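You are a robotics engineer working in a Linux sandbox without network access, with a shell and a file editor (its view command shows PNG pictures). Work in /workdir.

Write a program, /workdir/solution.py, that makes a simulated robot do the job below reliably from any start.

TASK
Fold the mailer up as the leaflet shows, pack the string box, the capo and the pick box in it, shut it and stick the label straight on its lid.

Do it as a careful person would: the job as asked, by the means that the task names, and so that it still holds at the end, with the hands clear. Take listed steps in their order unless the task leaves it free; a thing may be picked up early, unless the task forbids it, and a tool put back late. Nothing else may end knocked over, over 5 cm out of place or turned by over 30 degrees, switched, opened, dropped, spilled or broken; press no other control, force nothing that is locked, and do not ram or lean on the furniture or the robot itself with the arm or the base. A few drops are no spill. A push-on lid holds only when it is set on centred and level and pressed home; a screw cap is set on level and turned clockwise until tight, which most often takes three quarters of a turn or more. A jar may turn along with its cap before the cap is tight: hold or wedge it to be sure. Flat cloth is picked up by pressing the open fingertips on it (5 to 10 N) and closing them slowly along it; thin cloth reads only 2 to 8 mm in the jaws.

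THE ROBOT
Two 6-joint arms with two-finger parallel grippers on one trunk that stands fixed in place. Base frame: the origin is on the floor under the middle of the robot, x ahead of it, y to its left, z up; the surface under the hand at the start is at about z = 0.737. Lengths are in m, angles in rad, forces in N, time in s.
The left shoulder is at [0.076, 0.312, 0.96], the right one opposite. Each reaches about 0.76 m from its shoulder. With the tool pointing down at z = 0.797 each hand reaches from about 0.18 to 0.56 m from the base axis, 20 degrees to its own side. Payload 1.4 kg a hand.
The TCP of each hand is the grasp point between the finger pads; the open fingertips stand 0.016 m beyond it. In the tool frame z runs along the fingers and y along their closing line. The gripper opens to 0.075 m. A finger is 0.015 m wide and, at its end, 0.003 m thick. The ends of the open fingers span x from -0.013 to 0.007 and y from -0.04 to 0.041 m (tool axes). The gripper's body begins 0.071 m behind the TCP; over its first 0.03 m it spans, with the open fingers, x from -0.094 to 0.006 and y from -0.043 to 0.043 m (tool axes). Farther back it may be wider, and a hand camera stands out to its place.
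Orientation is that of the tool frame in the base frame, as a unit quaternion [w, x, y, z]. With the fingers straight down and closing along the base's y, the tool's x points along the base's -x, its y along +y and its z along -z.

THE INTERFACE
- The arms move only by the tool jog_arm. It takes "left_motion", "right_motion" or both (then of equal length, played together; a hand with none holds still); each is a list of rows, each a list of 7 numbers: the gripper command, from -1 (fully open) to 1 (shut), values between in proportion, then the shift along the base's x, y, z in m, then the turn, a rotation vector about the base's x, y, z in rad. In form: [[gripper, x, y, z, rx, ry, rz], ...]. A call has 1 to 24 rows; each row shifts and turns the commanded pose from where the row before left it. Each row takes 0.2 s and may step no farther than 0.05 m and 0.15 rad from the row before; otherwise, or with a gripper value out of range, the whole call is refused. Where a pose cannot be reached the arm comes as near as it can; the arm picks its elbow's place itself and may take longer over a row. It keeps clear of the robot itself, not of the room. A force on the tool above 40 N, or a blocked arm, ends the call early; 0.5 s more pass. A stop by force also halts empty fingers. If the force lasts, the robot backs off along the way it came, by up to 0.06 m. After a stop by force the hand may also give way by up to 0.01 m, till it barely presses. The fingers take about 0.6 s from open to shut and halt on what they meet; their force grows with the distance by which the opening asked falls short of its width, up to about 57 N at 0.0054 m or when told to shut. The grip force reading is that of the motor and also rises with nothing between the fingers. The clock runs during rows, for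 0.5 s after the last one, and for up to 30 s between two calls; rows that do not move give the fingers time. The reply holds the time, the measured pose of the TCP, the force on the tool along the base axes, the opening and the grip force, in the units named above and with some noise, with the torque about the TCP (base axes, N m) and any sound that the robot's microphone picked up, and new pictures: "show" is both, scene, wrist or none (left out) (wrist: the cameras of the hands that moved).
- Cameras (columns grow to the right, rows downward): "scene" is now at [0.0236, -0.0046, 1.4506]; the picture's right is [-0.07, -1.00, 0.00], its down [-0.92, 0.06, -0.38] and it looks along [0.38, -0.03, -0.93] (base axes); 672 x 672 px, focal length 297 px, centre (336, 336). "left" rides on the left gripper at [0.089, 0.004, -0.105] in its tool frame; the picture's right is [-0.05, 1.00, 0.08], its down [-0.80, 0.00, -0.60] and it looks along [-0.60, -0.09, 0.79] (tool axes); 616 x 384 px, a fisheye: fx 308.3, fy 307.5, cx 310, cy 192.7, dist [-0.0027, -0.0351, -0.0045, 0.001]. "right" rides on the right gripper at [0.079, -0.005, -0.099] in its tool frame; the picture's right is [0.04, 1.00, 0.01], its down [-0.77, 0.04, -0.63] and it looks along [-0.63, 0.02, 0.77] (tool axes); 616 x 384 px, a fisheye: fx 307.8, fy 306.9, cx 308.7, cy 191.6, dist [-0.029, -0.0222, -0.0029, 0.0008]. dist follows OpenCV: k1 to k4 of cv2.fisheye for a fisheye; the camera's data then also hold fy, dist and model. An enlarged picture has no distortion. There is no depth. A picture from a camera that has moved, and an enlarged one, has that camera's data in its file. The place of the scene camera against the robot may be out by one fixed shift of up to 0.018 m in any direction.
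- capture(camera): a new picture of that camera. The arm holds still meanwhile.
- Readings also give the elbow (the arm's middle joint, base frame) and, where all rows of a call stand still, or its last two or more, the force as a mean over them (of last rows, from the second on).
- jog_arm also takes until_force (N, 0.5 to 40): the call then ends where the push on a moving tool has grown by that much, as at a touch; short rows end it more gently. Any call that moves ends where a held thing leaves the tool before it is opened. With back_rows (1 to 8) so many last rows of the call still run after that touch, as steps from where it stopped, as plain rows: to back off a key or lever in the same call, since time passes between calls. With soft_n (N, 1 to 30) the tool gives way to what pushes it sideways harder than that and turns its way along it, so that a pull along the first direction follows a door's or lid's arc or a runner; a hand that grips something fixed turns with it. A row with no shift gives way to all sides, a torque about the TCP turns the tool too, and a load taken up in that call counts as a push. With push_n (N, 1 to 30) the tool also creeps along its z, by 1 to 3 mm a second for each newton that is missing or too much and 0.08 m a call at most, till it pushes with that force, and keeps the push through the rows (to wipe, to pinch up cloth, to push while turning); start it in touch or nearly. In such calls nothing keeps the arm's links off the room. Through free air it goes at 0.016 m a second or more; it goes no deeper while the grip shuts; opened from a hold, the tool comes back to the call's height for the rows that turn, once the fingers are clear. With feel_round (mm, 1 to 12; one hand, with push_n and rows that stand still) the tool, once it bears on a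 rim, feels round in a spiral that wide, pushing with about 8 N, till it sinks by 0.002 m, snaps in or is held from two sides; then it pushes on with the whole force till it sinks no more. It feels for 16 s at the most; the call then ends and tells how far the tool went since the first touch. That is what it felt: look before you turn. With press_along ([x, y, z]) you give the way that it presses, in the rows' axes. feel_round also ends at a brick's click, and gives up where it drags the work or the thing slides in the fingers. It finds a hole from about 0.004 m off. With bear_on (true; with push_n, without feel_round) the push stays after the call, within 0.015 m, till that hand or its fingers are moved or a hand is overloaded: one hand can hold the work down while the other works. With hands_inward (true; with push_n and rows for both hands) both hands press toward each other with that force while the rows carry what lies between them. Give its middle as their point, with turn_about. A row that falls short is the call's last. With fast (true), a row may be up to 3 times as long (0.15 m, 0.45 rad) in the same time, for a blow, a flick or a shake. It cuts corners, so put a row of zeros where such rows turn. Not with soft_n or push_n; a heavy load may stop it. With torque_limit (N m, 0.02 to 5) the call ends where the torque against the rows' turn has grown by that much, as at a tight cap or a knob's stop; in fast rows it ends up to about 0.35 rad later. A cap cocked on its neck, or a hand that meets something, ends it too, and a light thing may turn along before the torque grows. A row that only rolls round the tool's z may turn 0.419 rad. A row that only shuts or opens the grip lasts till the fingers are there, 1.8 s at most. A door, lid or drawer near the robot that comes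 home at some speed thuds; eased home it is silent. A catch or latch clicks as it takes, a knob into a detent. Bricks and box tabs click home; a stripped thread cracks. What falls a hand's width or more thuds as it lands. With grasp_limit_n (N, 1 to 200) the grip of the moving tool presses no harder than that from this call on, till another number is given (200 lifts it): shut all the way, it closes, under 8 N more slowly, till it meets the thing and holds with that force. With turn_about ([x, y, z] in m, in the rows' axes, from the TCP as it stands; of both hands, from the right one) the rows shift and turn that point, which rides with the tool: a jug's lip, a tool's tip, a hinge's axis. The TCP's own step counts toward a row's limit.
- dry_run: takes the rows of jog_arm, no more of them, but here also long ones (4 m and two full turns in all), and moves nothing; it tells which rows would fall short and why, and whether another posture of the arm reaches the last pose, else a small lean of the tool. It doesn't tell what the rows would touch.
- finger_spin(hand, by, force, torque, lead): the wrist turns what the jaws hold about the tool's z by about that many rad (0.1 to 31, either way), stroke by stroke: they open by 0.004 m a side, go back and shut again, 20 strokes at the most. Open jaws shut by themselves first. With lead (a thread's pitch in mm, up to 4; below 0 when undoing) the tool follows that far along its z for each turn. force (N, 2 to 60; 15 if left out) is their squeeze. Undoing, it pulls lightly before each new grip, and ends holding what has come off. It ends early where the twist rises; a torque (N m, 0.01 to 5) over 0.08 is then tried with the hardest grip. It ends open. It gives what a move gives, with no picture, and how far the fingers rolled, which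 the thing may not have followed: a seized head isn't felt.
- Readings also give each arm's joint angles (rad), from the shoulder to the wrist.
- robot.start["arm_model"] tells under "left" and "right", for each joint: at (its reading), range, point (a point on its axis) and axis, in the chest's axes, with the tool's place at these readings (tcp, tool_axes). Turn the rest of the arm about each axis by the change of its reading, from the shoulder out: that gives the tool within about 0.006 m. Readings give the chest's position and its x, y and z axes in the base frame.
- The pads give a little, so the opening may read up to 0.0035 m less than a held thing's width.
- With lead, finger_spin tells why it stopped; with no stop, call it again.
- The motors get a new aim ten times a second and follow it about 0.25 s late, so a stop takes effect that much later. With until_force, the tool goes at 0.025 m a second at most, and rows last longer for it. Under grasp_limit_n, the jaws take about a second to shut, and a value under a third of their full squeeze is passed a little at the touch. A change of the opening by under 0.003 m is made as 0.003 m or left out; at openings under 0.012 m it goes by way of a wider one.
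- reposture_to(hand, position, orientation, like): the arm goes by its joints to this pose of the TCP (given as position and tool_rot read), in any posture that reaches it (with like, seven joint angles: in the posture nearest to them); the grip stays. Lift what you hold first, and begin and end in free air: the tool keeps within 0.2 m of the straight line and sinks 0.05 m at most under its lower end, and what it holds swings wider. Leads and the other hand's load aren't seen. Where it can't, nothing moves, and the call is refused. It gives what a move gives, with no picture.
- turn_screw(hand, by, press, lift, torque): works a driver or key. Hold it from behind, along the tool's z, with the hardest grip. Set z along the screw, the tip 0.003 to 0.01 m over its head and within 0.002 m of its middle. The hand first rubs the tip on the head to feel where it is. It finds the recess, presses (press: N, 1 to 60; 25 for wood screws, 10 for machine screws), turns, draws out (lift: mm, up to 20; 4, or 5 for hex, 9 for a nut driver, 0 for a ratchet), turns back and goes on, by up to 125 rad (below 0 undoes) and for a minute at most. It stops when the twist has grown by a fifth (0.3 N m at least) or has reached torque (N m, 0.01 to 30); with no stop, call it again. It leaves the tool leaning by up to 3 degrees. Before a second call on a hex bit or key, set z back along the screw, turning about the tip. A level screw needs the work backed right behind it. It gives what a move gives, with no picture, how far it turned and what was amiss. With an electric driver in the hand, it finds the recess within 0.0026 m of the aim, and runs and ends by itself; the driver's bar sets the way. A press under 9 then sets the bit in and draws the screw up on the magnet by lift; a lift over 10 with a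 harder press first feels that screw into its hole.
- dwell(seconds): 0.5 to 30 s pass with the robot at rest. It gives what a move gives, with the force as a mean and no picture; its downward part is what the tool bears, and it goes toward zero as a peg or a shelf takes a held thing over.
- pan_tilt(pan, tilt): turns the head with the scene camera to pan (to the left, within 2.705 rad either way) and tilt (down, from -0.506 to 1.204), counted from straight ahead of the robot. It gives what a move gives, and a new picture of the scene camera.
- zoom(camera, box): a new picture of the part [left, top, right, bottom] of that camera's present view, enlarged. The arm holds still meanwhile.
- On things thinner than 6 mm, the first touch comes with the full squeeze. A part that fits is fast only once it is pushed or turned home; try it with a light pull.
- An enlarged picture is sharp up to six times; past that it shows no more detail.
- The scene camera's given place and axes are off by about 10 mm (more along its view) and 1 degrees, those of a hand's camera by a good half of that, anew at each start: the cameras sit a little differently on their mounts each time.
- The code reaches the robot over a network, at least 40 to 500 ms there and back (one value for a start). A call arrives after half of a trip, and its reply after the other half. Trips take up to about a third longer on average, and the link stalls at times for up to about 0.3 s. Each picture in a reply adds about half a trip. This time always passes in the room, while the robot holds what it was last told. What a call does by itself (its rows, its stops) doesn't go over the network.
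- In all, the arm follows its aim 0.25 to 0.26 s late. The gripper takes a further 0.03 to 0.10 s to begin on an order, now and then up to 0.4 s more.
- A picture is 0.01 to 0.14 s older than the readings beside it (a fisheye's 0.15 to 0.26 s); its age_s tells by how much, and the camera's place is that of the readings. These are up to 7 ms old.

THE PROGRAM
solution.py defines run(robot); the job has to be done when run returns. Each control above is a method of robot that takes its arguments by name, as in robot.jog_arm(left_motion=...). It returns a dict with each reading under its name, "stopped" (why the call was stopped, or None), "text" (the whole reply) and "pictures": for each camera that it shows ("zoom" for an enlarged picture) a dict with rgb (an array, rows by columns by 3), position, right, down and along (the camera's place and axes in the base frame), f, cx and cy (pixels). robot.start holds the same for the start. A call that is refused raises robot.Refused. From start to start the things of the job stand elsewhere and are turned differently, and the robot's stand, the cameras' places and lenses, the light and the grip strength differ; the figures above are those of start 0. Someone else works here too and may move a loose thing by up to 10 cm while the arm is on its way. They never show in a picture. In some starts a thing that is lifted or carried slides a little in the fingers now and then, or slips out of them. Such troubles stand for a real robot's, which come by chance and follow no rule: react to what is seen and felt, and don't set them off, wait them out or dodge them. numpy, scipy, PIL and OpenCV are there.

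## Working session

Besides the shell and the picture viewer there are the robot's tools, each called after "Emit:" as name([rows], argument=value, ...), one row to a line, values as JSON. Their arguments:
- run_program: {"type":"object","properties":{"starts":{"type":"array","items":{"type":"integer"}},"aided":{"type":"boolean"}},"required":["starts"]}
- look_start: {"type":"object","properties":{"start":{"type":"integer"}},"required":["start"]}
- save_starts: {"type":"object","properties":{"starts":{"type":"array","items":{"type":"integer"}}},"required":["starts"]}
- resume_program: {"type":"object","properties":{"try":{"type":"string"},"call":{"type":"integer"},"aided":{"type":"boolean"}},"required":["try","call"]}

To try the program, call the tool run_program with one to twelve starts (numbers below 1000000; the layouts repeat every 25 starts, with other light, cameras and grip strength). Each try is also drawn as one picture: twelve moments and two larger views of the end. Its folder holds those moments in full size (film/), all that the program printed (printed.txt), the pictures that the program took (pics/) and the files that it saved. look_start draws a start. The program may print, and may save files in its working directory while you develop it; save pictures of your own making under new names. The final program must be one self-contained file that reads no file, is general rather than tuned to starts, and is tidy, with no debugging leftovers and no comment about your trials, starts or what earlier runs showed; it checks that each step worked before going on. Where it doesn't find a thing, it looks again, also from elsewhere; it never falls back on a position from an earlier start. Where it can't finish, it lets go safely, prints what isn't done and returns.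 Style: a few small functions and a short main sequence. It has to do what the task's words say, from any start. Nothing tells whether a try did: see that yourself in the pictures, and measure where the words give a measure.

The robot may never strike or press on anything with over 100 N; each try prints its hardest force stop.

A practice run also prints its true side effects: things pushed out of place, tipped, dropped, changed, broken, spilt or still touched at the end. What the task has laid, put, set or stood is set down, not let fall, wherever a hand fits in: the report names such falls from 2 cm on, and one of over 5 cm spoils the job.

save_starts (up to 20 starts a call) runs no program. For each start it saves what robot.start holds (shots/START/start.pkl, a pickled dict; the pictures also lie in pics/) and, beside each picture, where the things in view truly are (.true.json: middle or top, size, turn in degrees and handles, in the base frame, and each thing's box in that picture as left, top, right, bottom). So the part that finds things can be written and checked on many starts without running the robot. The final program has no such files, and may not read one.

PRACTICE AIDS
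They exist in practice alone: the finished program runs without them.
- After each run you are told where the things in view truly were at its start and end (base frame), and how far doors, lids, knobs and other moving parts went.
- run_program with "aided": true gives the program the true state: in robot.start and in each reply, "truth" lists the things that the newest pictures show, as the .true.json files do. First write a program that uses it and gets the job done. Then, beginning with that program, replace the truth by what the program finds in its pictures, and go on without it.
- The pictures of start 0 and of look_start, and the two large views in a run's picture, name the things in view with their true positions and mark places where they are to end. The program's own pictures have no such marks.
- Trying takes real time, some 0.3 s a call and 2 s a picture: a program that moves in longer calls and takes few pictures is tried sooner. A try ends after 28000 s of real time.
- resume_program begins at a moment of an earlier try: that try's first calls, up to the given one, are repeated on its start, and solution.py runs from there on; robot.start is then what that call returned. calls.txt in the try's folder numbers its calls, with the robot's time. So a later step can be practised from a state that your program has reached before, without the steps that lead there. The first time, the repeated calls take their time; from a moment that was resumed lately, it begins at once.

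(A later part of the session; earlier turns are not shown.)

```bash
cd /workdir && wc -l src/*.py && cat src/j_pack.py
```

```text
    74 src/a_geo.py
    85 src/b_model.py
   161 src/c_arm.py
   389 src/d_world.py
   298 src/e_rig.py
   210 src/f_find.py
   315 src/g_hold.py
   200 src/h_walls.py
   161 src/i_sides.py
   110 src/j_pack.py
   155 src/k_lid.py
    85 src/l_label.py
    44 src/m_main.py
  2287 total
# ---------------------------------------------------------------- packing

SLOT = {"string box": 52, "capo": -2, "pick box": -54}      # where each thing goes, along u (mm)


def pick_options(thing):
    """Ways to take a thing by its sides; off its middle or with a narrow opening they need less room."""
    middle, axes, half = thing
    for quarter, lean, side, along, spare in product(range(4), (-30, -15, 0, 15, 25, 35), (0, -7, 7, -14, 14), (0, -0.45, 0.45), (26, 12)):
        width, base = 2 * half[1 - quarter % 2], axes @ rot(UP * quarter * np.pi / 2)
        grip = Pose(middle + base @ [along * half[quarter % 2], 0, 0.007 - half[2]], rot(base[:, 0] * rad(side)) @ base @ rot([0, -rad(lean), 0]) @ DOWN)
        ready = grip.moved(gap=min(width + spare / 1000, OPEN))
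        if width < 0.063:
            yield (lean / 25) ** 2 + (side / 5) ** 2 + 3 * (quarter % 2) + 15 * abs(along) + (26 - spare) / 3, Way(
                near=[ready.moved(UP * h) for h in (0.075, 0.022)], take=[ready, grip], lift=[grip.moved(UP * h) for h in (0.025, 0.085)])


def place_options(rig, thing, grip, u):
    """Ways to set a thing that is held in this grip down in the mailer, its length from front to back, with room in front for the tuck flap."""
    across, level = np.arctan2(*(rig.way(0, 1) @ thing.axes)[1::-1]), unit(grip.R[:, 1] * LEVEL)
    width, upright = 2 * thing.half @ np.abs(level @ thing.axes), rot(np.cross(grip.R[:, 1], level)) @ grip.R
    for v, turn in product((8, 2, -4, -12), (rot(UP * across), rot(UP * (across + np.pi)))):
        place = Pose(rig.at(u, v, CARD + 7 + abs(u) / 25) + turn @ (grip.p - thing.middle) * LEVEL, rot(rig.way(0, -1) * u / 440) @ turn @ upright)
        yield (8 - v) / 10 + short(57 + v - thing.half[0] * 1000, 21, 2.5), Way(
            near=[place.moved(UP * h) for h in (0.08, 0.026)], lower=[place], leave=[place.moved(UP * h, gap=width + 0.007) for h in (0, 0.07)])


def packing_plans(rig, name):
    """Costs, hands and ways to take a thing so that it can be set down in the mailer, where that is now or after a move."""
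    things, card, plans = rig.obstacles, rig.world.card(), []
    rig.obstacles, picks = {k: things[k] for k in things if k not in (name, "tray")}, list(pick_options(things[name]))
    for hand in HANDS:
        costs, (R, t) = rig.rate(hand, picks, card)[0], motion(rig.world.place(), FOR_SIDES - [0, 0.08 * SIDE[hand], 0])
        for k in np.argsort(costs)[:min(150, np.isfinite(costs).sum())]:
            places = list(place_options(rig, things[name], picks[k][1].take[1], SLOT[name]))
            elsewhere = rig.rate(hand, [(dislike + 15, way.carried(R, t)) for dislike, way in places], card @ R.T + t)[0].min()
            plans.append((costs[k] + min(rig.rate(hand, places, card)[0].min(), elsewhere, 200), hand, picks[k][1]))
    rig.obstacles = things
    return plans


def check_grip(rig, hand):
    if rig.gap(hand) < 0.015:
        raise Trouble("the fingers are empty")


def pick_up(rig, name, hand, way):
    """Take a thing, if the hand's camera sees it where it was; gives the way that the hand took."""
    thing = rig.obstacles[name]
    rig.travel({hand: way[0]})
    seen = find_item(name, rig.view(hand), thing.middle * LEVEL + rig.at(0, 0) * UP, 0.08)
    make_sure(rig, is_near(seen, thing), thing.middle)
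    way = way.carried(np.eye(3), ((seen or thing).middle - thing.middle) * LEVEL)
    rig.move({hand: way.near})
    rig.settle(hand)
    rig.move({hand: way.take[:1]}, step=0.012)
    if rig.miss(hand)[2] < -0.01:
        raise Trouble("a finger comes down on something")
    rig.move({hand: way.take[1:]}, wait=6, grasp_limit_n=10)
    rig.move({hand: way.lift}, step=0.02)
    check_grip(rig, hand)
    return way


def put_one_in(rig):
    """Pack the next thing, or a later one if that is much easier to take."""
    plans = [(cost + 6 * k, name, hand, way) for k, name in enumerate(SLOT) if name in rig.obstacles for cost, hand, way in packing_plans(rig, name)]
    if not plans:
        raise Trouble("no hand reaches what is left")
    _, name, hand, pick = min(plans, key=lambda plan: plan[0])
    thing = rig.obstacles[name]
    place = make_room(rig, lambda: {hand: (list(place_options(rig, thing, pick.take[1], SLOT[name])), rig.world.card())}, FOR_SIDES)[hand]
    pick = pick_up(rig, name, hand, pick)
    try:
        rig.travel({hand: place[0]}, thing.half[0])
        check_mailer(rig)
    except Trouble:
        rig.travel({hand: pick[-1]}, thing.half[0])
        rig.move({hand: pick[::-1]}, step=0.012)
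        raise
    rig.move({hand: place.near}, step=0.02)
    rig.settle(hand)
    check_grip(rig, hand)
    rig.move({hand: place.lower}, step=0.01)
    rig.move({hand: place.leave}, step=0.015)
    rig.obstacles[name] = thing._replace(middle=place.lower[0].p)


def shows_in_slot(rig, name, view):
    """Whether a thing's colour stands out at its place in the mailer."""
    slot = A([rig.at(SLOT[name] + u, v, 22) for u, v in product(range(-24, 25, 2), repeat=2)])
    low, high = np.percentile(sample(tint(name, view), view.project(slot)), (7, 93))
    return high > max(0.03, low + 0.28)


def pack(rig):
    things = rig.obstacles

    def all_are_in(_):
        look(rig)
        view = rig.close_view(rig.at(0, 0), 0.15)
        for name in [name for name in SLOT if name in things]:
            if shows_in_slot(rig, name, view):
                del things[name]
            else:
                things[name] = locate(rig, name, things[name].middle)
        return not things.keys() & SLOT
    all_are_in(0)
    persist(rig, "packing", lambda _: put_one_in(rig), all_are_in, 10)
    rig.world.packed = True
```

```bash
cd /workdir && cat src/f_find.py
```

```text
# ---------------------------------------------------------------- finding things

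TABLE = 0.74        # the table's height, to within 0.015 m
LABEL_HEIGHT = 0.0744
# The things to pack: size, and weights of log red, green and blue whose least sum marks the colour.
ITEMS = {"string box": ((0.086, 0.043, 0.020), [(1, -1, 0), (0.6, 0, -0.6)]),
         "pick box": ((0.055, 0.038, 0.020), [(-1, 1, 0), (0, 1, -1)]),
         "capo": ((0.070, 0.040, 0.022), [(-1, 0, 1), (0, -1, 1)])}
NAME_FIELD = A([0.885, 0.455, 1])       # the share of their length and width that the white field on top takes up


def rectangle(length, width, n=8):
    """Points along a rectangle's sides and their outward normals."""
    s = (np.arange(n) + 0.5) / n - 0.5
    rows = A([(length * (a / 2 + b * t), width * (b / 2 + a * t), 0, a, b, 0) for a, b in ((1, 0), (0, 1), (-1, 0), (0, -1)) for t in s])
    return rows[:, :3], rows[:, 3:]


def search_outline(view, image, outline, near, within, yaws, step=0.005):
    """Score, place and yaw where a level outline, within (x, y) of a point, best matches steps down in an image."""
    grid = np.stack(np.meshgrid(np.arange(-0.1, 1.2, step), np.arange(-0.9, 1.1, step), near[2:], indexing="ij"), -1)[:, :, 0]
    uv = view.project(grid)
    slope = np.stack(np.gradient(cv2.GaussianBlur(sample(image, uv), (0, 0), 1.2)), -1) * view.sees(uv)[..., None]
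    slope = (slope / (np.linalg.norm(slope, axis=-1, keepdims=True) + 0.03)).astype(np.float32)
    allowed = (np.abs(grid - near)[..., :2] < within).all(-1)
    n, found = int(np.linalg.norm(outline[0], axis=1).max() / step) + 1, []
    for yaw in yaws:
        points, normals = (a @ rot(UP * yaw).T[:, :2] for a in outline)
        kernel = np.zeros((2 * n + 1, 2 * n + 1, 2), np.float32)
        np.add.at(kernel, tuple((np.round(points / step).astype(int) + n).T), -normals / len(points))
        score = sum(cv2.filter2D(slope[..., k], -1, kernel[..., k]) for k in (0, 1)) * allowed
        found.append((score.max(), grid.reshape(-1, 3)[score.argmax()], yaw))
    return max(found, key=lambda f: f[0])


def find_rectangles(view, image, size, centre, far):
    """The level rectangles of about this size, around centre and at its height, that are bright in an image; the plainest first."""
    step = max(far / 400, size[1] / 100)
    grid = centre + np.stack(np.meshgrid(*[np.arange(-far, far, step)] * 2, 0), -1)[:, :, 0]
    uv, found = view.project(grid), []
    plan = np.where(view.sees(uv), sample(image, uv), image.min())
    for level in np.arange(np.percentile(image, 20), plan.max(), 0.03):
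        for outline in cv2.findContours((plan > level).astype(np.uint8), cv2.RETR_LIST, cv2.CHAIN_APPROX_SIMPLE)[0]:
            if not 0.7 < -cv2.contourArea(outline, True) * step ** 2 / np.prod(size) < 1.5:
                continue
            corner = outline.min((0, 1)) - 1
            solid = cv2.fillPoly(np.zeros(np.ptp(outline, (0, 1))[::-1] + 3, np.uint8), [outline - corner], 1)
            solid = np.argwhere(cv2.morphologyEx(solid, cv2.MORPH_OPEN, disc(size[1] / 4 / step)).T) + corner
            (x, y), (a, b), yaw = cv2.minAreaRect(solid if len(solid) else corner[None])
            sides = A([max(a, b), min(a, b), 0]) * step
            if np.abs(sides[:2] / size - 1).max() < 0.17 and len(solid) > 0.9 * (a + 0.5) * (b + 0.5):
                found.append(Block(grid[0, 0] + [x * step, y * step, 0], rot(UP * rad((yaw + 90 * (a >= b)) % 180 - 90)), sides / 2))
    groups = {tuple(k for k, b in enumerate(found) if np.linalg.norm(b.middle - a.middle) < size[1] / 2) for a in found}
    return [found[group[len(group) // 2]] for group in sorted(groups, key=len, reverse=True) if len(group) > 2]


def find_label(view, centre, far):
    """Find a white rectangle of the label's size with a darker ground all round it."""
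    white = whiteness(view.rgb)
    for label in find_rectangles(view, white, (0.09, 0.06), centre + UP * LABEL_HEIGHT, far):
        rim, out = (a @ label.axes.T for a in rectangle(*2 * label.half[:2]))
        paper, ground = (sample(white, view.project(label.middle + rim + by * out)) for by in (-0.003, 0.004))
        if np.percentile(paper - ground, 20) > 0.2:
            return label


def tint(name, view):
    return (np.log(view.rgb + 8.0) @ A(ITEMS[name][1]).T).min(2)


def find_item(name, view, centre, far, roughly=False):
    """Find a box by the white field on its top and the colour of its rim. Roughly, a top that glares or shows no field will do."""
    size, white, colour, found = A(ITEMS[name][0]), whiteness(view.rgb), tint(name, view), [(0, None)]
    top, depth = centre + UP * (size[2] + 0.004), UP * size / 2
    fields = find_rectangles(view, white, (size * NAME_FIELD)[:2], top, far)
    boxes = [Block(b.middle + b.axes[:, 1] * side * b.half[1] - depth, b.axes, b.half / NAME_FIELD + depth) for b in fields for side in (0.66, -0.66)]
    if roughly:
        boxes += [Block(b.middle - depth, b.axes, b.half + depth) for b in find_rectangles(view, white, size[:2], top, far)]
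        boxes += [b._replace(half=size / 2) for b in find_rectangles(view, colour, size[:2] + 0.45 * size[2], top - depth, far)]
    for box in boxes:
        rim, out = (a @ box.axes.T for a in rectangle(*2 * box.half[:2] - 0.004))
        rim += box.middle - np.outer(np.sign(((view.p - box.middle - rim) * out).sum(1)), depth)
        tints = sample(colour, view.project(rim))
        if np.percentile(tints, 75) > 0.2:
            found.append((tints.mean(), box))
    return max(found, key=lambda f: f[0])[1]


def locate(rig, name, near):
    """Find a thing with the head's camera: first near a place, then all over the table, with the arms here and there."""
    spots = sorted(([0.52, y, 0] for y in (0.65, 0.35, 0.05, -0.25, -0.55)), key=lambda spot: abs(spot[1] - near[1]))
    for swing, count, roughly in ((0.9, 2, False), (-0.4, 5, False), (0.9, 5, True), (0.3, 5, True)):
        rig.park(swing)
        for centre in A([near * LEVEL] + spots[:count]) + rig.at(0, 0) * UP:
            view = rig.close_view(centre, 0.25)
            found = find_label(view, centre, 0.27) if name == "label" else find_item(name, view, centre, 0.27, roughly)
            if found:
                return found
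    raise Trouble(f"the {name} is not to be seen")


def find_border(view, image, length, near, within, yaws):
    """The space beyond the line across the table, near a point, at which an image steps up."""
    line = np.outer(np.linspace(-0.5, 0.5, 41), [0, length, 0])
    _, middle, yaw = search_outline(view, image, (line, 0 * line + [-1, 0, 0]), near, within, yaws)
    return Block(middle + rot(UP * yaw) @ [0.5, 0, 0], rot(UP * yaw), A([0.5, length, 0.3]))


def note_label(rig, label):
    rig.obstacles["label"] = label
    rig.obstacles["feeder"] = Block(label.middle + label.axes @ [0.038, 0, -0.037], label.axes, A([0.06, 0.061, 0.037]))
    free = max(0.24, (label.middle - TRUNK_TOP[0]) @ label.axes[:, 1])
    rig.obstacles["room"] = Block(label.middle - label.axes @ [0, free + 0.5, 0], label.axes, A([1, 0.5, 0.23]))


def survey(rig):
    """Find what stands on the table, and its front edge."""
    things, middle = rig.obstacles, rig.at(0, 0)
    note_label(rig, locate(rig, "label", middle + [0.09, -0.31, 0]))
    near = middle + [0.05, 0.33, 0]
    for name in ITEMS:
        things[name] = locate(rig, name, near)
        near = things[name].middle * LEVEL + middle * UP
    view, row = rig.close_view(near, 0.25), things["pick box"].middle - things["string box"].middle
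    trays = [tray for tray in find_rectangles(view, brownness(view.rgb), (0.28, 0.17), near + UP * 0.005, 0.25) if tray.distance(near) < 0.02]
    tray = trays[0] if trays else Block(near, frame(UP, x=row), A([0.15, 0.095, 0]))
    things["tray"] = tray._replace(half=tray.half + UP * 0.005)
    view, ahead = rig.close_view(middle + [0.1, 0, 0], 0.5), things["label"].axes[:, 0]
    yaws = np.arcsin(ahead[1]) + rad(np.arange(-6, 7, 1.5))
    rig.table = find_border(view, -brownness(view.rgb), 0.8, middle - [0.17, 0, 0], (0.11, 0.01), yaws)
    things["leaflet"] = find_border(view, whiteness(view.rgb), 0.36, rig.table.middle, (0.04, 0.08), yaws)


def note_colours(rig):
    """Note how the card looks to the head's camera, and how the room does without the blank."""
    head = rig.head = rig.view("scene")
    blank = cv2.resize(rig.world.sketch(head)[..., 0], head.rgb.shape[1::-1])
    head.card = np.median(tinge(head.rgb)[blank == 255], axis=0)
    head.room = tinge(cv2.inpaint(head.rgb, cv2.dilate(blank, disc(5)), 5, cv2.INPAINT_TELEA))


def find_blank(rig):
    """Lay the cut pattern on the blank in the head's pictures."""
    world, cut = rig.world, ~EDGE_CREASE & ~EDGE_SLIT & (EDGE_PANEL > 0)
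    outline = EDGE_POINT[cut], np.cross(EDGE_WAY[cut], UP)
    rig.park(0.3)
    for swing in (0.9, 0.9, 0.3):
        view = rig.turn_head(0, 1.15)
        _, middle, yaw = search_outline(view, brownness(view.rgb), outline, A([0.47, 0, TABLE]), (0.28, 0.45), rad(np.arange(-270, 90, 3)))
        world.reset(world.BOX, [*middle, 0, 0, yaw], [0.03, 0.03, 0.012, 0, 0, 0.06])
        rig.obstacles.setdefault("room", Block(A([0, min(middle[1], 0) - 0.97, TABLE]), np.eye(3), A([1, 0.5, 0.3])))
        rig.park(swing)
        if world.see(rig.close_view(rig.at(0, 60), 0.29), WIDE):
            return
    raise Trouble("the flat mailer is not to be seen")


def calibrate(rig, hand):
    """Show the blank to a hand's camera from many sides, to learn where that hand truly is."""
    world, arm, poses = rig.world, rig.arms[hand], []
    for (u, v), (tilt, R) in product(((-50, 0), (50, 0), (0, 60), (0, 130)), LEANS):
        sight = R @ [-0.089, 0, 0.121]
        if tilt < 50 and sight[2] < -0.09:
            poses.append(Pose(rig.at(u, v) + sight * 0.09 / sight[2], R, OPEN))
    cost, balls = rig.rate(hand, [(0, [pose]) for pose in poses], world.card())
    poses = [pose for pose, c, room in zip(poses, cost, rig.room(balls) - RADII) if c < 0.5 and room.min() > 0.05]
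    joints = A([arm.inverse(pose.p, pose.R) for pose in poses]) * [1.5, 1, 1, 1, 1.5, 0.7]
    visited, views = [np.linalg.norm(joints - joints.mean(0), axis=1).argmin()], []
    while len(views) < 8 and len(visited) < 14:
        with suppress(Trouble):
            rig.travel({hand: poses[visited[-1]], OTHER[hand]: rig.parked(OTHER[hand])})
            view = rig.view(hand)
            if world.see(view, WIDE, world.search_turn(view)):
                views.append(view)
        apart = np.linalg.norm(joints[:, None] - joints[visited], axis=2)
        visited.append((apart.min(1) - 0.25 * apart[:, -1]).argmax())
    return len(views) > 5 and world.see_fingertips(views)


def get_bearings(rig):
    """Find everything and learn the errors of the arms and cameras, over again if the blank does not stay where it was."""
    for _ in range(3):
        rig.world = World(rig.arms)
        find_blank(rig)
        survey(rig)
        if all(calibrate(rig, hand) for hand in HANDS):
            rig.park()
            if rig.world.see(rig.close_view(rig.at(0, 60), 0.29)):
                rig.world.reset(slice(None), rig.world.x, 0)
                rig.world.fix(lid=0, tuck=0, wingL=0, wingR=0)
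                note_colours(rig)
                return survey(rig)
    raise Trouble("the cameras do not agree on where the blank lies")


def look(rig, *searches):
    """Find the mailer again with the head's camera. Each search holds, for some creases, the angles to choose from."""
    world, start = rig.world, rig.world.x.copy()
    for least, far, swing in ((0.53, 120, 1.2), (0.5, 280, 1.2), (0.45, 280, 0.6), (0.33, 0, 0)):
        if world.find(rig.close_view(rig.at(0, 50, 30), 0.275), *searches, least=least):
            return
        world.x = start.copy()
        if far > 200:
            world.release("lid")
        if far:
            rig.park(swing)
            view = rig.close_view(rig.at(0, 50, 30), 0.25 + far / 1000)
            walls = [{name: range(0, 101, 3)} for name in ("front", "back", "lid") if name not in world.locked and far > 200]
            world.find(view, *walls, *searches, slides=list(world.likely_slides(view, far)))
    raise Trouble("the mailer is not to be made out")
```

```bash
cd /workdir && cat src/e_rig.py
```

```text
# ---------------------------------------------------------------- moving

OPEN = 0.075


class Pose(NamedTuple):
    """A waypoint: the point between the fingertips, the tool's axes, the opening and the force to press with."""
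    p: np.ndarray
    R: np.ndarray
    gap: float = 0.0
    force: np.ndarray = np.zeros(3)

    def toward(self, other, share):
        return Pose(self.p + (other.p - self.p) * share, rot(rotvec(other.R @ self.R.T) * share) @ self.R,
                    other.gap, self.force + (other.force - self.force) * share)

    def moved(self, by=0.0, **changes):
        return self._replace(p=self.p + by, **changes)

    def eased(self, by=0.0, **changes):
        """The pose without its force."""
        return self.moved(by, force=np.zeros(3), **changes)

    def back(self, distance, **changes):
        """The pose drawn back along the fingers."""
        return self.eased(-distance * self.R[:, 2], **changes)

    def carried(self, R, t):
        return Pose(R @ self.p + t, R @ self.R, self.gap, R @ self.force)


class Way(list):
    """Waypoints in named stretches."""

    def __init__(self, **stretches):
        super().__init__(pose for stretch in stretches.values() for pose in stretch)
        vars(self).update(stretches)

    def carried(self, R, t):
        return Way(**{name: [pose.carried(R, t) for pose in stretch] for name, stretch in vars(self).items()})


class Block(NamedTuple):
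    middle: np.ndarray
    axes: np.ndarray
    half: np.ndarray

    def distance(self, points):
        beyond = np.abs((points - self.middle) @ self.axes) - self.half
        return np.linalg.norm(np.maximum(beyond, 0), axis=-1) + np.minimum(beyond.max(-1), 0)


class Rig:
    """The robot, moved by true fingertip poses."""

    sounds, adrift = "", False

    def __init__(self, robot):
        self.robot, self.now = robot, dict(robot.start)
        self.arms = {h: Arm(self.now, h) for h in HANDS}
        self.world = World(self.arms)
        self.sent = {h: read_pose(self.now, h) for h in HANDS}      # the command, as the readings would give it
        self.goal = {h: Pose(*self.sent[h], OPEN) for h in HANDS}   # where the fingertips are meant to be
        self.obstacles = {"robot": Block((TRUNK_TOP[1] - 0.035) * UP, np.eye(3), TRUNK_TOP[1] * LEVEL + [0.03, 0, 0.035])}
        self.table = Block(np.zeros(3), np.eye(3), A([2, 2, 2]))    # the space over the table, until its edge is seen
        self.trim = {h: np.zeros(3) for h in HANDS}                 # what is added to make up for friction
        self.exits = {}                                             # the ways by which hands let go of what they hold
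        self.snags = {h: [] for h in HANDS}                         # postures in which an arm was stopped
        self.doubts = []                                            # places where a thing was not seen past the arms

    def call(self, control, **arguments):
        self.now.update(getattr(self.robot, control)(**arguments))
        self.sounds += "".join(re.findall(r"heard:.*", self.now["text"]))
        return self.now

    def heard(self, sound):
        return sound in self.sounds

    def gap(self, hand):
        return self.now[hand + "_finger_gap"]

    def joints(self, hand):
        return A(self.now[hand + "_joint angles"])[JOINTS]

    def pose(self, hand):
        self.world.reset(self.world.PLAY[hand], 0, 0)
        return self.world.true_pose(hand, self.joints(hand), *read_pose(self.now, hand))

    def miss(self, hand):
        return self.goal[hand].p - self.pose(hand)[0]

    def command_for(self, hand, pose):
        """The command that brings the fingertips to a true pose and makes them press as wanted."""
        arm, q = self.arms[hand], self.world.joints_for(hand, pose.p, pose.R, pose.force)
        q -= arm.sag(q)
        beyond = q - np.clip(q, arm.range[:, 0] + 0.01, arm.range[:, 1] - 0.01)
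        if (np.abs(beyond) > [0.04, 0.04, 0.5, 0.06, 0.06, 0.15]).any():
            raise Trouble(f"the {hand} hand cannot reach {np.round(pose.p, 3).tolist()}")
        return arm.forward(q - beyond + [0, beyond[2] / 2, 0, beyond[2] / 2, 0, 0])[:2]

    def interpolate(self, ways, step, turn, last):
        """Cut the hands' ways into steps that they take together."""
        steps = {h: [] for h in ways}
        for k in range(max(map(len, ways.values()))):
            to = {h: way[min(k, len(way) - 1)] for h, way in ways.items()}
            n = max(max((np.linalg.norm(to[h].p - last[h].p) + 0.002 * np.linalg.norm(to[h].force - last[h].force)) / step,
                        np.linalg.norm(rotvec(to[h].R @ last[h].R.T)) / turn, k == 0 or to[h].gap != last[h].gap) for h in ways)
            for h in ways:
                steps[h] += [last[h].toward(to[h], s) for s in np.linspace(0, 1, int(np.ceil(n - 1e-3)) + 1)[1:]]
            last = to
        return steps

    def rows(self, hand, poses, commands):
        """The rows that take a hand through the commands for these poses."""
        rows = []
        for pose, (p1, R1) in zip(poses, commands):
            p0, R0 = self.sent[hand]
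            shift, spin = p1 - R1 @ TIP - (p0 - R0 @ TIP), rotvec(R1 @ R0.T)
            shift, spin = shift / max(1, np.linalg.norm(shift) / 0.0499), spin / max(1, np.linalg.norm(spin) / 0.1499)
            self.sent[hand], self.goal[hand] = (p0 - R0 @ TIP + shift + rot(spin) @ R0 @ TIP, rot(spin) @ R0), pose
            rows.append([float(n) for n in (1 - 2 * pose.gap / OPEN, *shift, *spin)])
        return rows

    def move(self, ways, step=0.035, turn=0.13, wait=0, **options):
        """Take the hands along their waypoints. A stop takes both hands' commands back to where they are."""
        steps = {h: way + way[-1:] * wait for h, way in self.interpolate(ways, step, turn, self.goal).items()}
        while any(steps.values()):
            commands = {h: [self.command_for(h, pose.moved(self.trim[h])) for pose in way[:24]] for h, way in steps.items()}
            self.call("jog_arm", **{h + "_motion": self.rows(h, steps[h], commands[h]) for h in steps}, **options)
            done, stopped = 24, self.now["stopped"]
            if stopped or "out of reach" in self.now["text"]:
                meant, self.adrift = dict(self.goal), True
                for h in HANDS:
                    if stopped or h + " hand out of reach" in self.now["text"]:
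                        self.sent[h], self.goal[h] = read_pose(self.now, h), Pose(*self.pose(h), meant[h].gap)
                        self.trim[h] = np.zeros(3)
                slip = re.search(r"row (\d+).*left the tool", stopped or "")
                if not slip:
                    raise self.snag(ways)
                done = int(slip[1])
                self.move({h: [steps[h][done - 1] if h in steps else meant[h]] for h in HANDS}, step=0.015)
            steps = {h: way[done:] for h, way in steps.items()}

    def snag(self, hands):
        for hand in hands:
            self.snags[hand].append(self.joints(hand))
        return Trouble("an arm was held up on its way")

    def push(self, hand, way, **options):
        """Move a hand that pushes the card, while the hand that holds the card down pushes back."""
        hold = self.goal[OTHER[hand]]
        self.move({hand: way, OTHER[hand]: [hold.moved(force=hold.force * UP - 0.8 * pose.force * LEVEL) for pose in way]}, **options)

    def settle(self, *hands, within=0.0015, most=0.008):
        """Make up for the joints' friction; a hand that presses down keeps its height."""
        for _ in range(4):
            miss = {h: self.miss(h) * (LEVEL if self.goal[h].force.any() else 1) for h in hands}
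            miss = {h: m for h, m in miss.items() if np.linalg.norm(m) > within}
            if not miss:
                return
            for h in miss:
                self.trim[h] = np.clip(self.trim[h] + miss[h], -most, most)
            self.move({h: [self.goal[h]] for h in miss})

    def track(self, hand, way, stride=0.014, most=0.03):
        """Push card along waypoints, making up for what the hand stays behind, while the other hand holds against it."""
        other, path = OTHER[hand], self.interpolate({hand: way}, stride / 8, 0.035, self.goal)[hand]
        places, (p0, R0) = A([pose.p for pose in path]), self.pose(other)
        reached, stalls, drift = 0, 0, np.zeros(3)
        while reached < len(path) - 2 and stalls < 4:
            aim = min(reached + 8, len(path) - 1)
            self.push(hand, [path[aim].moved(drift)], step=stride / 1.5)
            p1, R1 = self.pose(other)
            drift = (p1 - p0 + np.cross(rotvec(R1 @ R0.T) * UP, places[aim] - p0) * (self.gap(other) > 0.001)) * LEVEL
            trim = self.trim[hand] + 0.8 * self.miss(hand)
            self.trim[hand] = trim / max(1, np.linalg.norm(trim) / most)
            misses = np.linalg.norm(places[reached:aim + 1] + drift - self.pose(hand)[0], axis=1)
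            gain = (misses - 1e-4 * np.arange(len(misses))).argmin()
            reached, stalls = reached + gain, 0 if gain else stalls + 1
        self.world.x[self.world.BOX][:3] += (self.pose(other)[0] - p0) * LEVEL

    def room(self, points):
        return np.min([block.distance(points) for block in self.obstacles.values()], 0)

    def rate(self, hand, options, card, tips=0.0):
        """Costs and ball centres of a hand's options (dislike, waypoints). Fingertips that are to touch nothing need that much room."""
        arm, first, radii = self.arms[hand], 0 if tips else 2, np.maximum(RADII, tips * (np.arange(len(RADII)) < 2))
        p, R, gap, force = (A([[pose[k] for pose in way] for _, way in options]) for k in range(4))
        q, sent = arm.inverse(p, R), self.world.joints_for(hand, p, R, force)
        slack, centres = np.minimum(arm.slack(q), arm.slack(sent)).min(1), arm.balls(q, gap)
        lowest = (R[:, :, 2] @ HAND_CORNERS.T + gap[..., None] * (R[:, :, 2] @ CORNER_SPREAD.T)).min(2) + p[..., 2]
        support = np.where(force[..., 2] < -1, -self.table.distance(p), 1)
        swept = np.concatenate([centres, (centres[:, 1:] + centres[:, :-1]) / 2], 1)
        room = np.c_[2 * (lowest - self.at(0, 0, 4)[2]), (self.room(swept) - radii).min(2), support].min(1)
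        cost, fit = np.full(len(options), np.inf), (slack > 0.01) & (room > -0.003)
        near = cKDTree(card).query(centres[fit, :, first:], distance_upper_bound=0.065 + tips)[0] - radii[first:]
        cost[fit] = (short(near, 0.001, 0.0015) + short(near, LEEWAY[first:], 0.007) + short(near, 0.04, 0.009) * (tips > 0)).max(2).sum(1)
        cost += A([o[0] for o in options]) + short(room, 0.02, 0.006) + short(slack, 0.2, 0.07)
        for snag in self.snags[hand]:
            cost += 15 * np.exp(-8 * ((q - snag) ** 2).sum(2).min(1))
        return cost, np.stack([centres, arm.balls(sent, gap)], 2)

    def weigh(self, plans, tips=0.0, least=np.inf):
        """The least cost of the hands' plans (options, card to keep clear of) together, and the ways that have it."""
        plans, rated, ways = {**plans, **{h: ([(0, [self.goal[h]])], None) for h in HANDS if h not in plans}}, [], None
        for hand, (options, card) in plans.items():
            cost, balls = self.rate(hand, options, [-UP] if card is None else card, tips)
            rated.append((hand, np.zeros(1) if card is None else cost, balls))
            if rated[-1][1].min() >= least:
                return np.inf, None
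        (one, cost1, balls1), (two, cost2, balls2) = sorted(rated, key=lambda r: len(r[1]))
        for i in np.argsort(cost1)[:30]:
            for rivals in np.array_split(np.argsort(cost2), 1 + len(cost2) // 100):
                rivals = rivals[cost1[i] + cost2[rivals] < least]
                if not len(rivals):
                    break
                apart = distance_apart(balls1[i], balls2[rivals])
                cost = np.where(apart > -0.003, cost1[i] + cost2[rivals] + short(apart, 0.04, 0.006), np.inf)
                if cost.min() < least:
                    least, ways = cost.min(), {one: plans[one][0][i][1], two: plans[two][0][rivals[cost.argmin()]][1]}
        return (least, ways) if ways else (np.inf, None)

    def best(self, plans, tips=0.0):
        ways = self.weigh(plans, tips)[1]
        if not ways:
            raise Trouble("the arms have no room for a move")
        return {h: ways[h] for h in plans}

    def travel(self, targets, tips=0.004):
        """Take the hands to these poses through free air, with that much room for the fingertips and what they hold."""
        def ways(hand):
            arm, a, b = self.arms[hand], self.goal[hand], targets[hand]
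            q0, q1 = arm.inverse(a.p, a.R), arm.inverse(b.p, b.R)
            line = np.clip(q0 + np.outer(np.interp(range(1, 27), (4, 23), (0, 1)), q1 - q0), *(arm.range + [0.06, -0.06]).T)
            for lift, aside, fold_in in product((0, 0.07, 0.15, 0.25, 0.4, 0.6), (0, 0.15, 0.35), (0, 0.5, 1)):
                detour = A([-aside, -lift * (1 + fold_in), lift * fold_in * 1.2, 0, 0, 0])
                q = np.clip(line + np.outer(np.interp(range(1, 27), (0, 6, 21, 27), (0, 1, 1, 0)), detour),
                            np.minimum(line, arm.range[:, 0] + 0.15), np.maximum(line, arm.range[:, 1] - 0.15))
                yield 4 * np.abs(detour).sum(), [*map(Pose, *arm.forward(q)[:2], [a.gap] * 12 + [b.gap] * 14), b]
        moving = [h for h in targets if not np.allclose(targets[h].p, self.goal[h].p)]
        if moving:
            self.trim.update({h: np.zeros(3) for h in moving})
            best = self.best({h: (list(ways(h)), self.world.card()) for h in moving}, tips)
            self.move({h: way[2::3] for h, way in best.items()}, step=0.045, turn=0.145)

    def parked(self, hand, swing=0.9):
        """A pose out of the head's sight of the table, turned as near to this far outward as there is room."""
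        options = [(3 * abs(angle - swing), [Pose(self.arms[hand].points[0] * LEVEL + turn @ [0.235, 0, 0.95], turn @ DOWN, OPEN)])
                   for angle in np.arange(-0.7, 1.3, 0.1) for turn in [rot(-UP * SIDE[hand] * angle)]]
        return options[self.rate(hand, options, [-UP])[0].argmin()][1][0]

    def park(self, swing=0.9):
        self.travel({h: self.parked(h, swing) for h in HANDS})
        if self.adrift or any(np.linalg.norm(self.miss(h)) > 0.02 for h in HANDS):
            self.realign()

    def realign(self):
        """A stop leaves the hands' commands off the readings; set them anew, in free air."""
        for hand in HANDS:
            (p, R), self.sent[hand] = self.sent[hand], read_pose(self.now, hand)
            with suppress(self.robot.Refused):
                self.call("reposture_to", hand=hand, position=(p - R @ TIP).tolist(), like=self.now[hand + "_joint angles"],
                          orientation=np.roll(Rotation.from_matrix(R).as_quat(), 1).tolist())
                self.sent[hand] = p, R
        self.adrift = False

    def view(self, name):
        self.call("dwell", seconds=0.5)
        return self.world.aim(View(self.call("capture", camera=name)["pictures"][name], name, self.now, self.arms))

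    def close_view(self, centre, half):
        """An enlarged picture of the scene around a point."""
        head = self.head
        head.p, head.R = head.told
        uv, size = head.project(centre), head.f[0] * half / ((centre - head.p) @ head.R[:, 2])
        corner = np.clip(uv - size, 0, A(head.rgb.shape[1::-1]) - 1 - 2 * size).astype(int)
        box = left, top, right, bottom = [int(n) for n in (*corner, *(corner + int(2 * size)))]
        view = View(self.call("zoom", camera="scene", box=box)["pictures"]["zoom"], "scene", self.now, self.arms)
        view.room, view.card = cv2.resize(head.room[top:bottom, left:right], view.rgb.shape[1::-1]), head.card
        return self.world.aim(view)

    def turn_head(self, pan, tilt):
        self.head = View(self.call("pan_tilt", pan=pan, tilt=tilt)["pictures"]["scene"], "scene", self.now, self.arms)
        return self.head

    # Places and ways in the mailer's frame (mm, degrees).

    def at(self, u, v, w=0):
        R, t = self.world.box()
        return t + R @ A([u, v, w]) / 1000

    def way(self, u, v, w=0):
        return self.world.box()[0] @ unit([u, v, w])

    def local(self, p):
        R, t = self.world.box()
        return (p - t) @ R * 1000
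```

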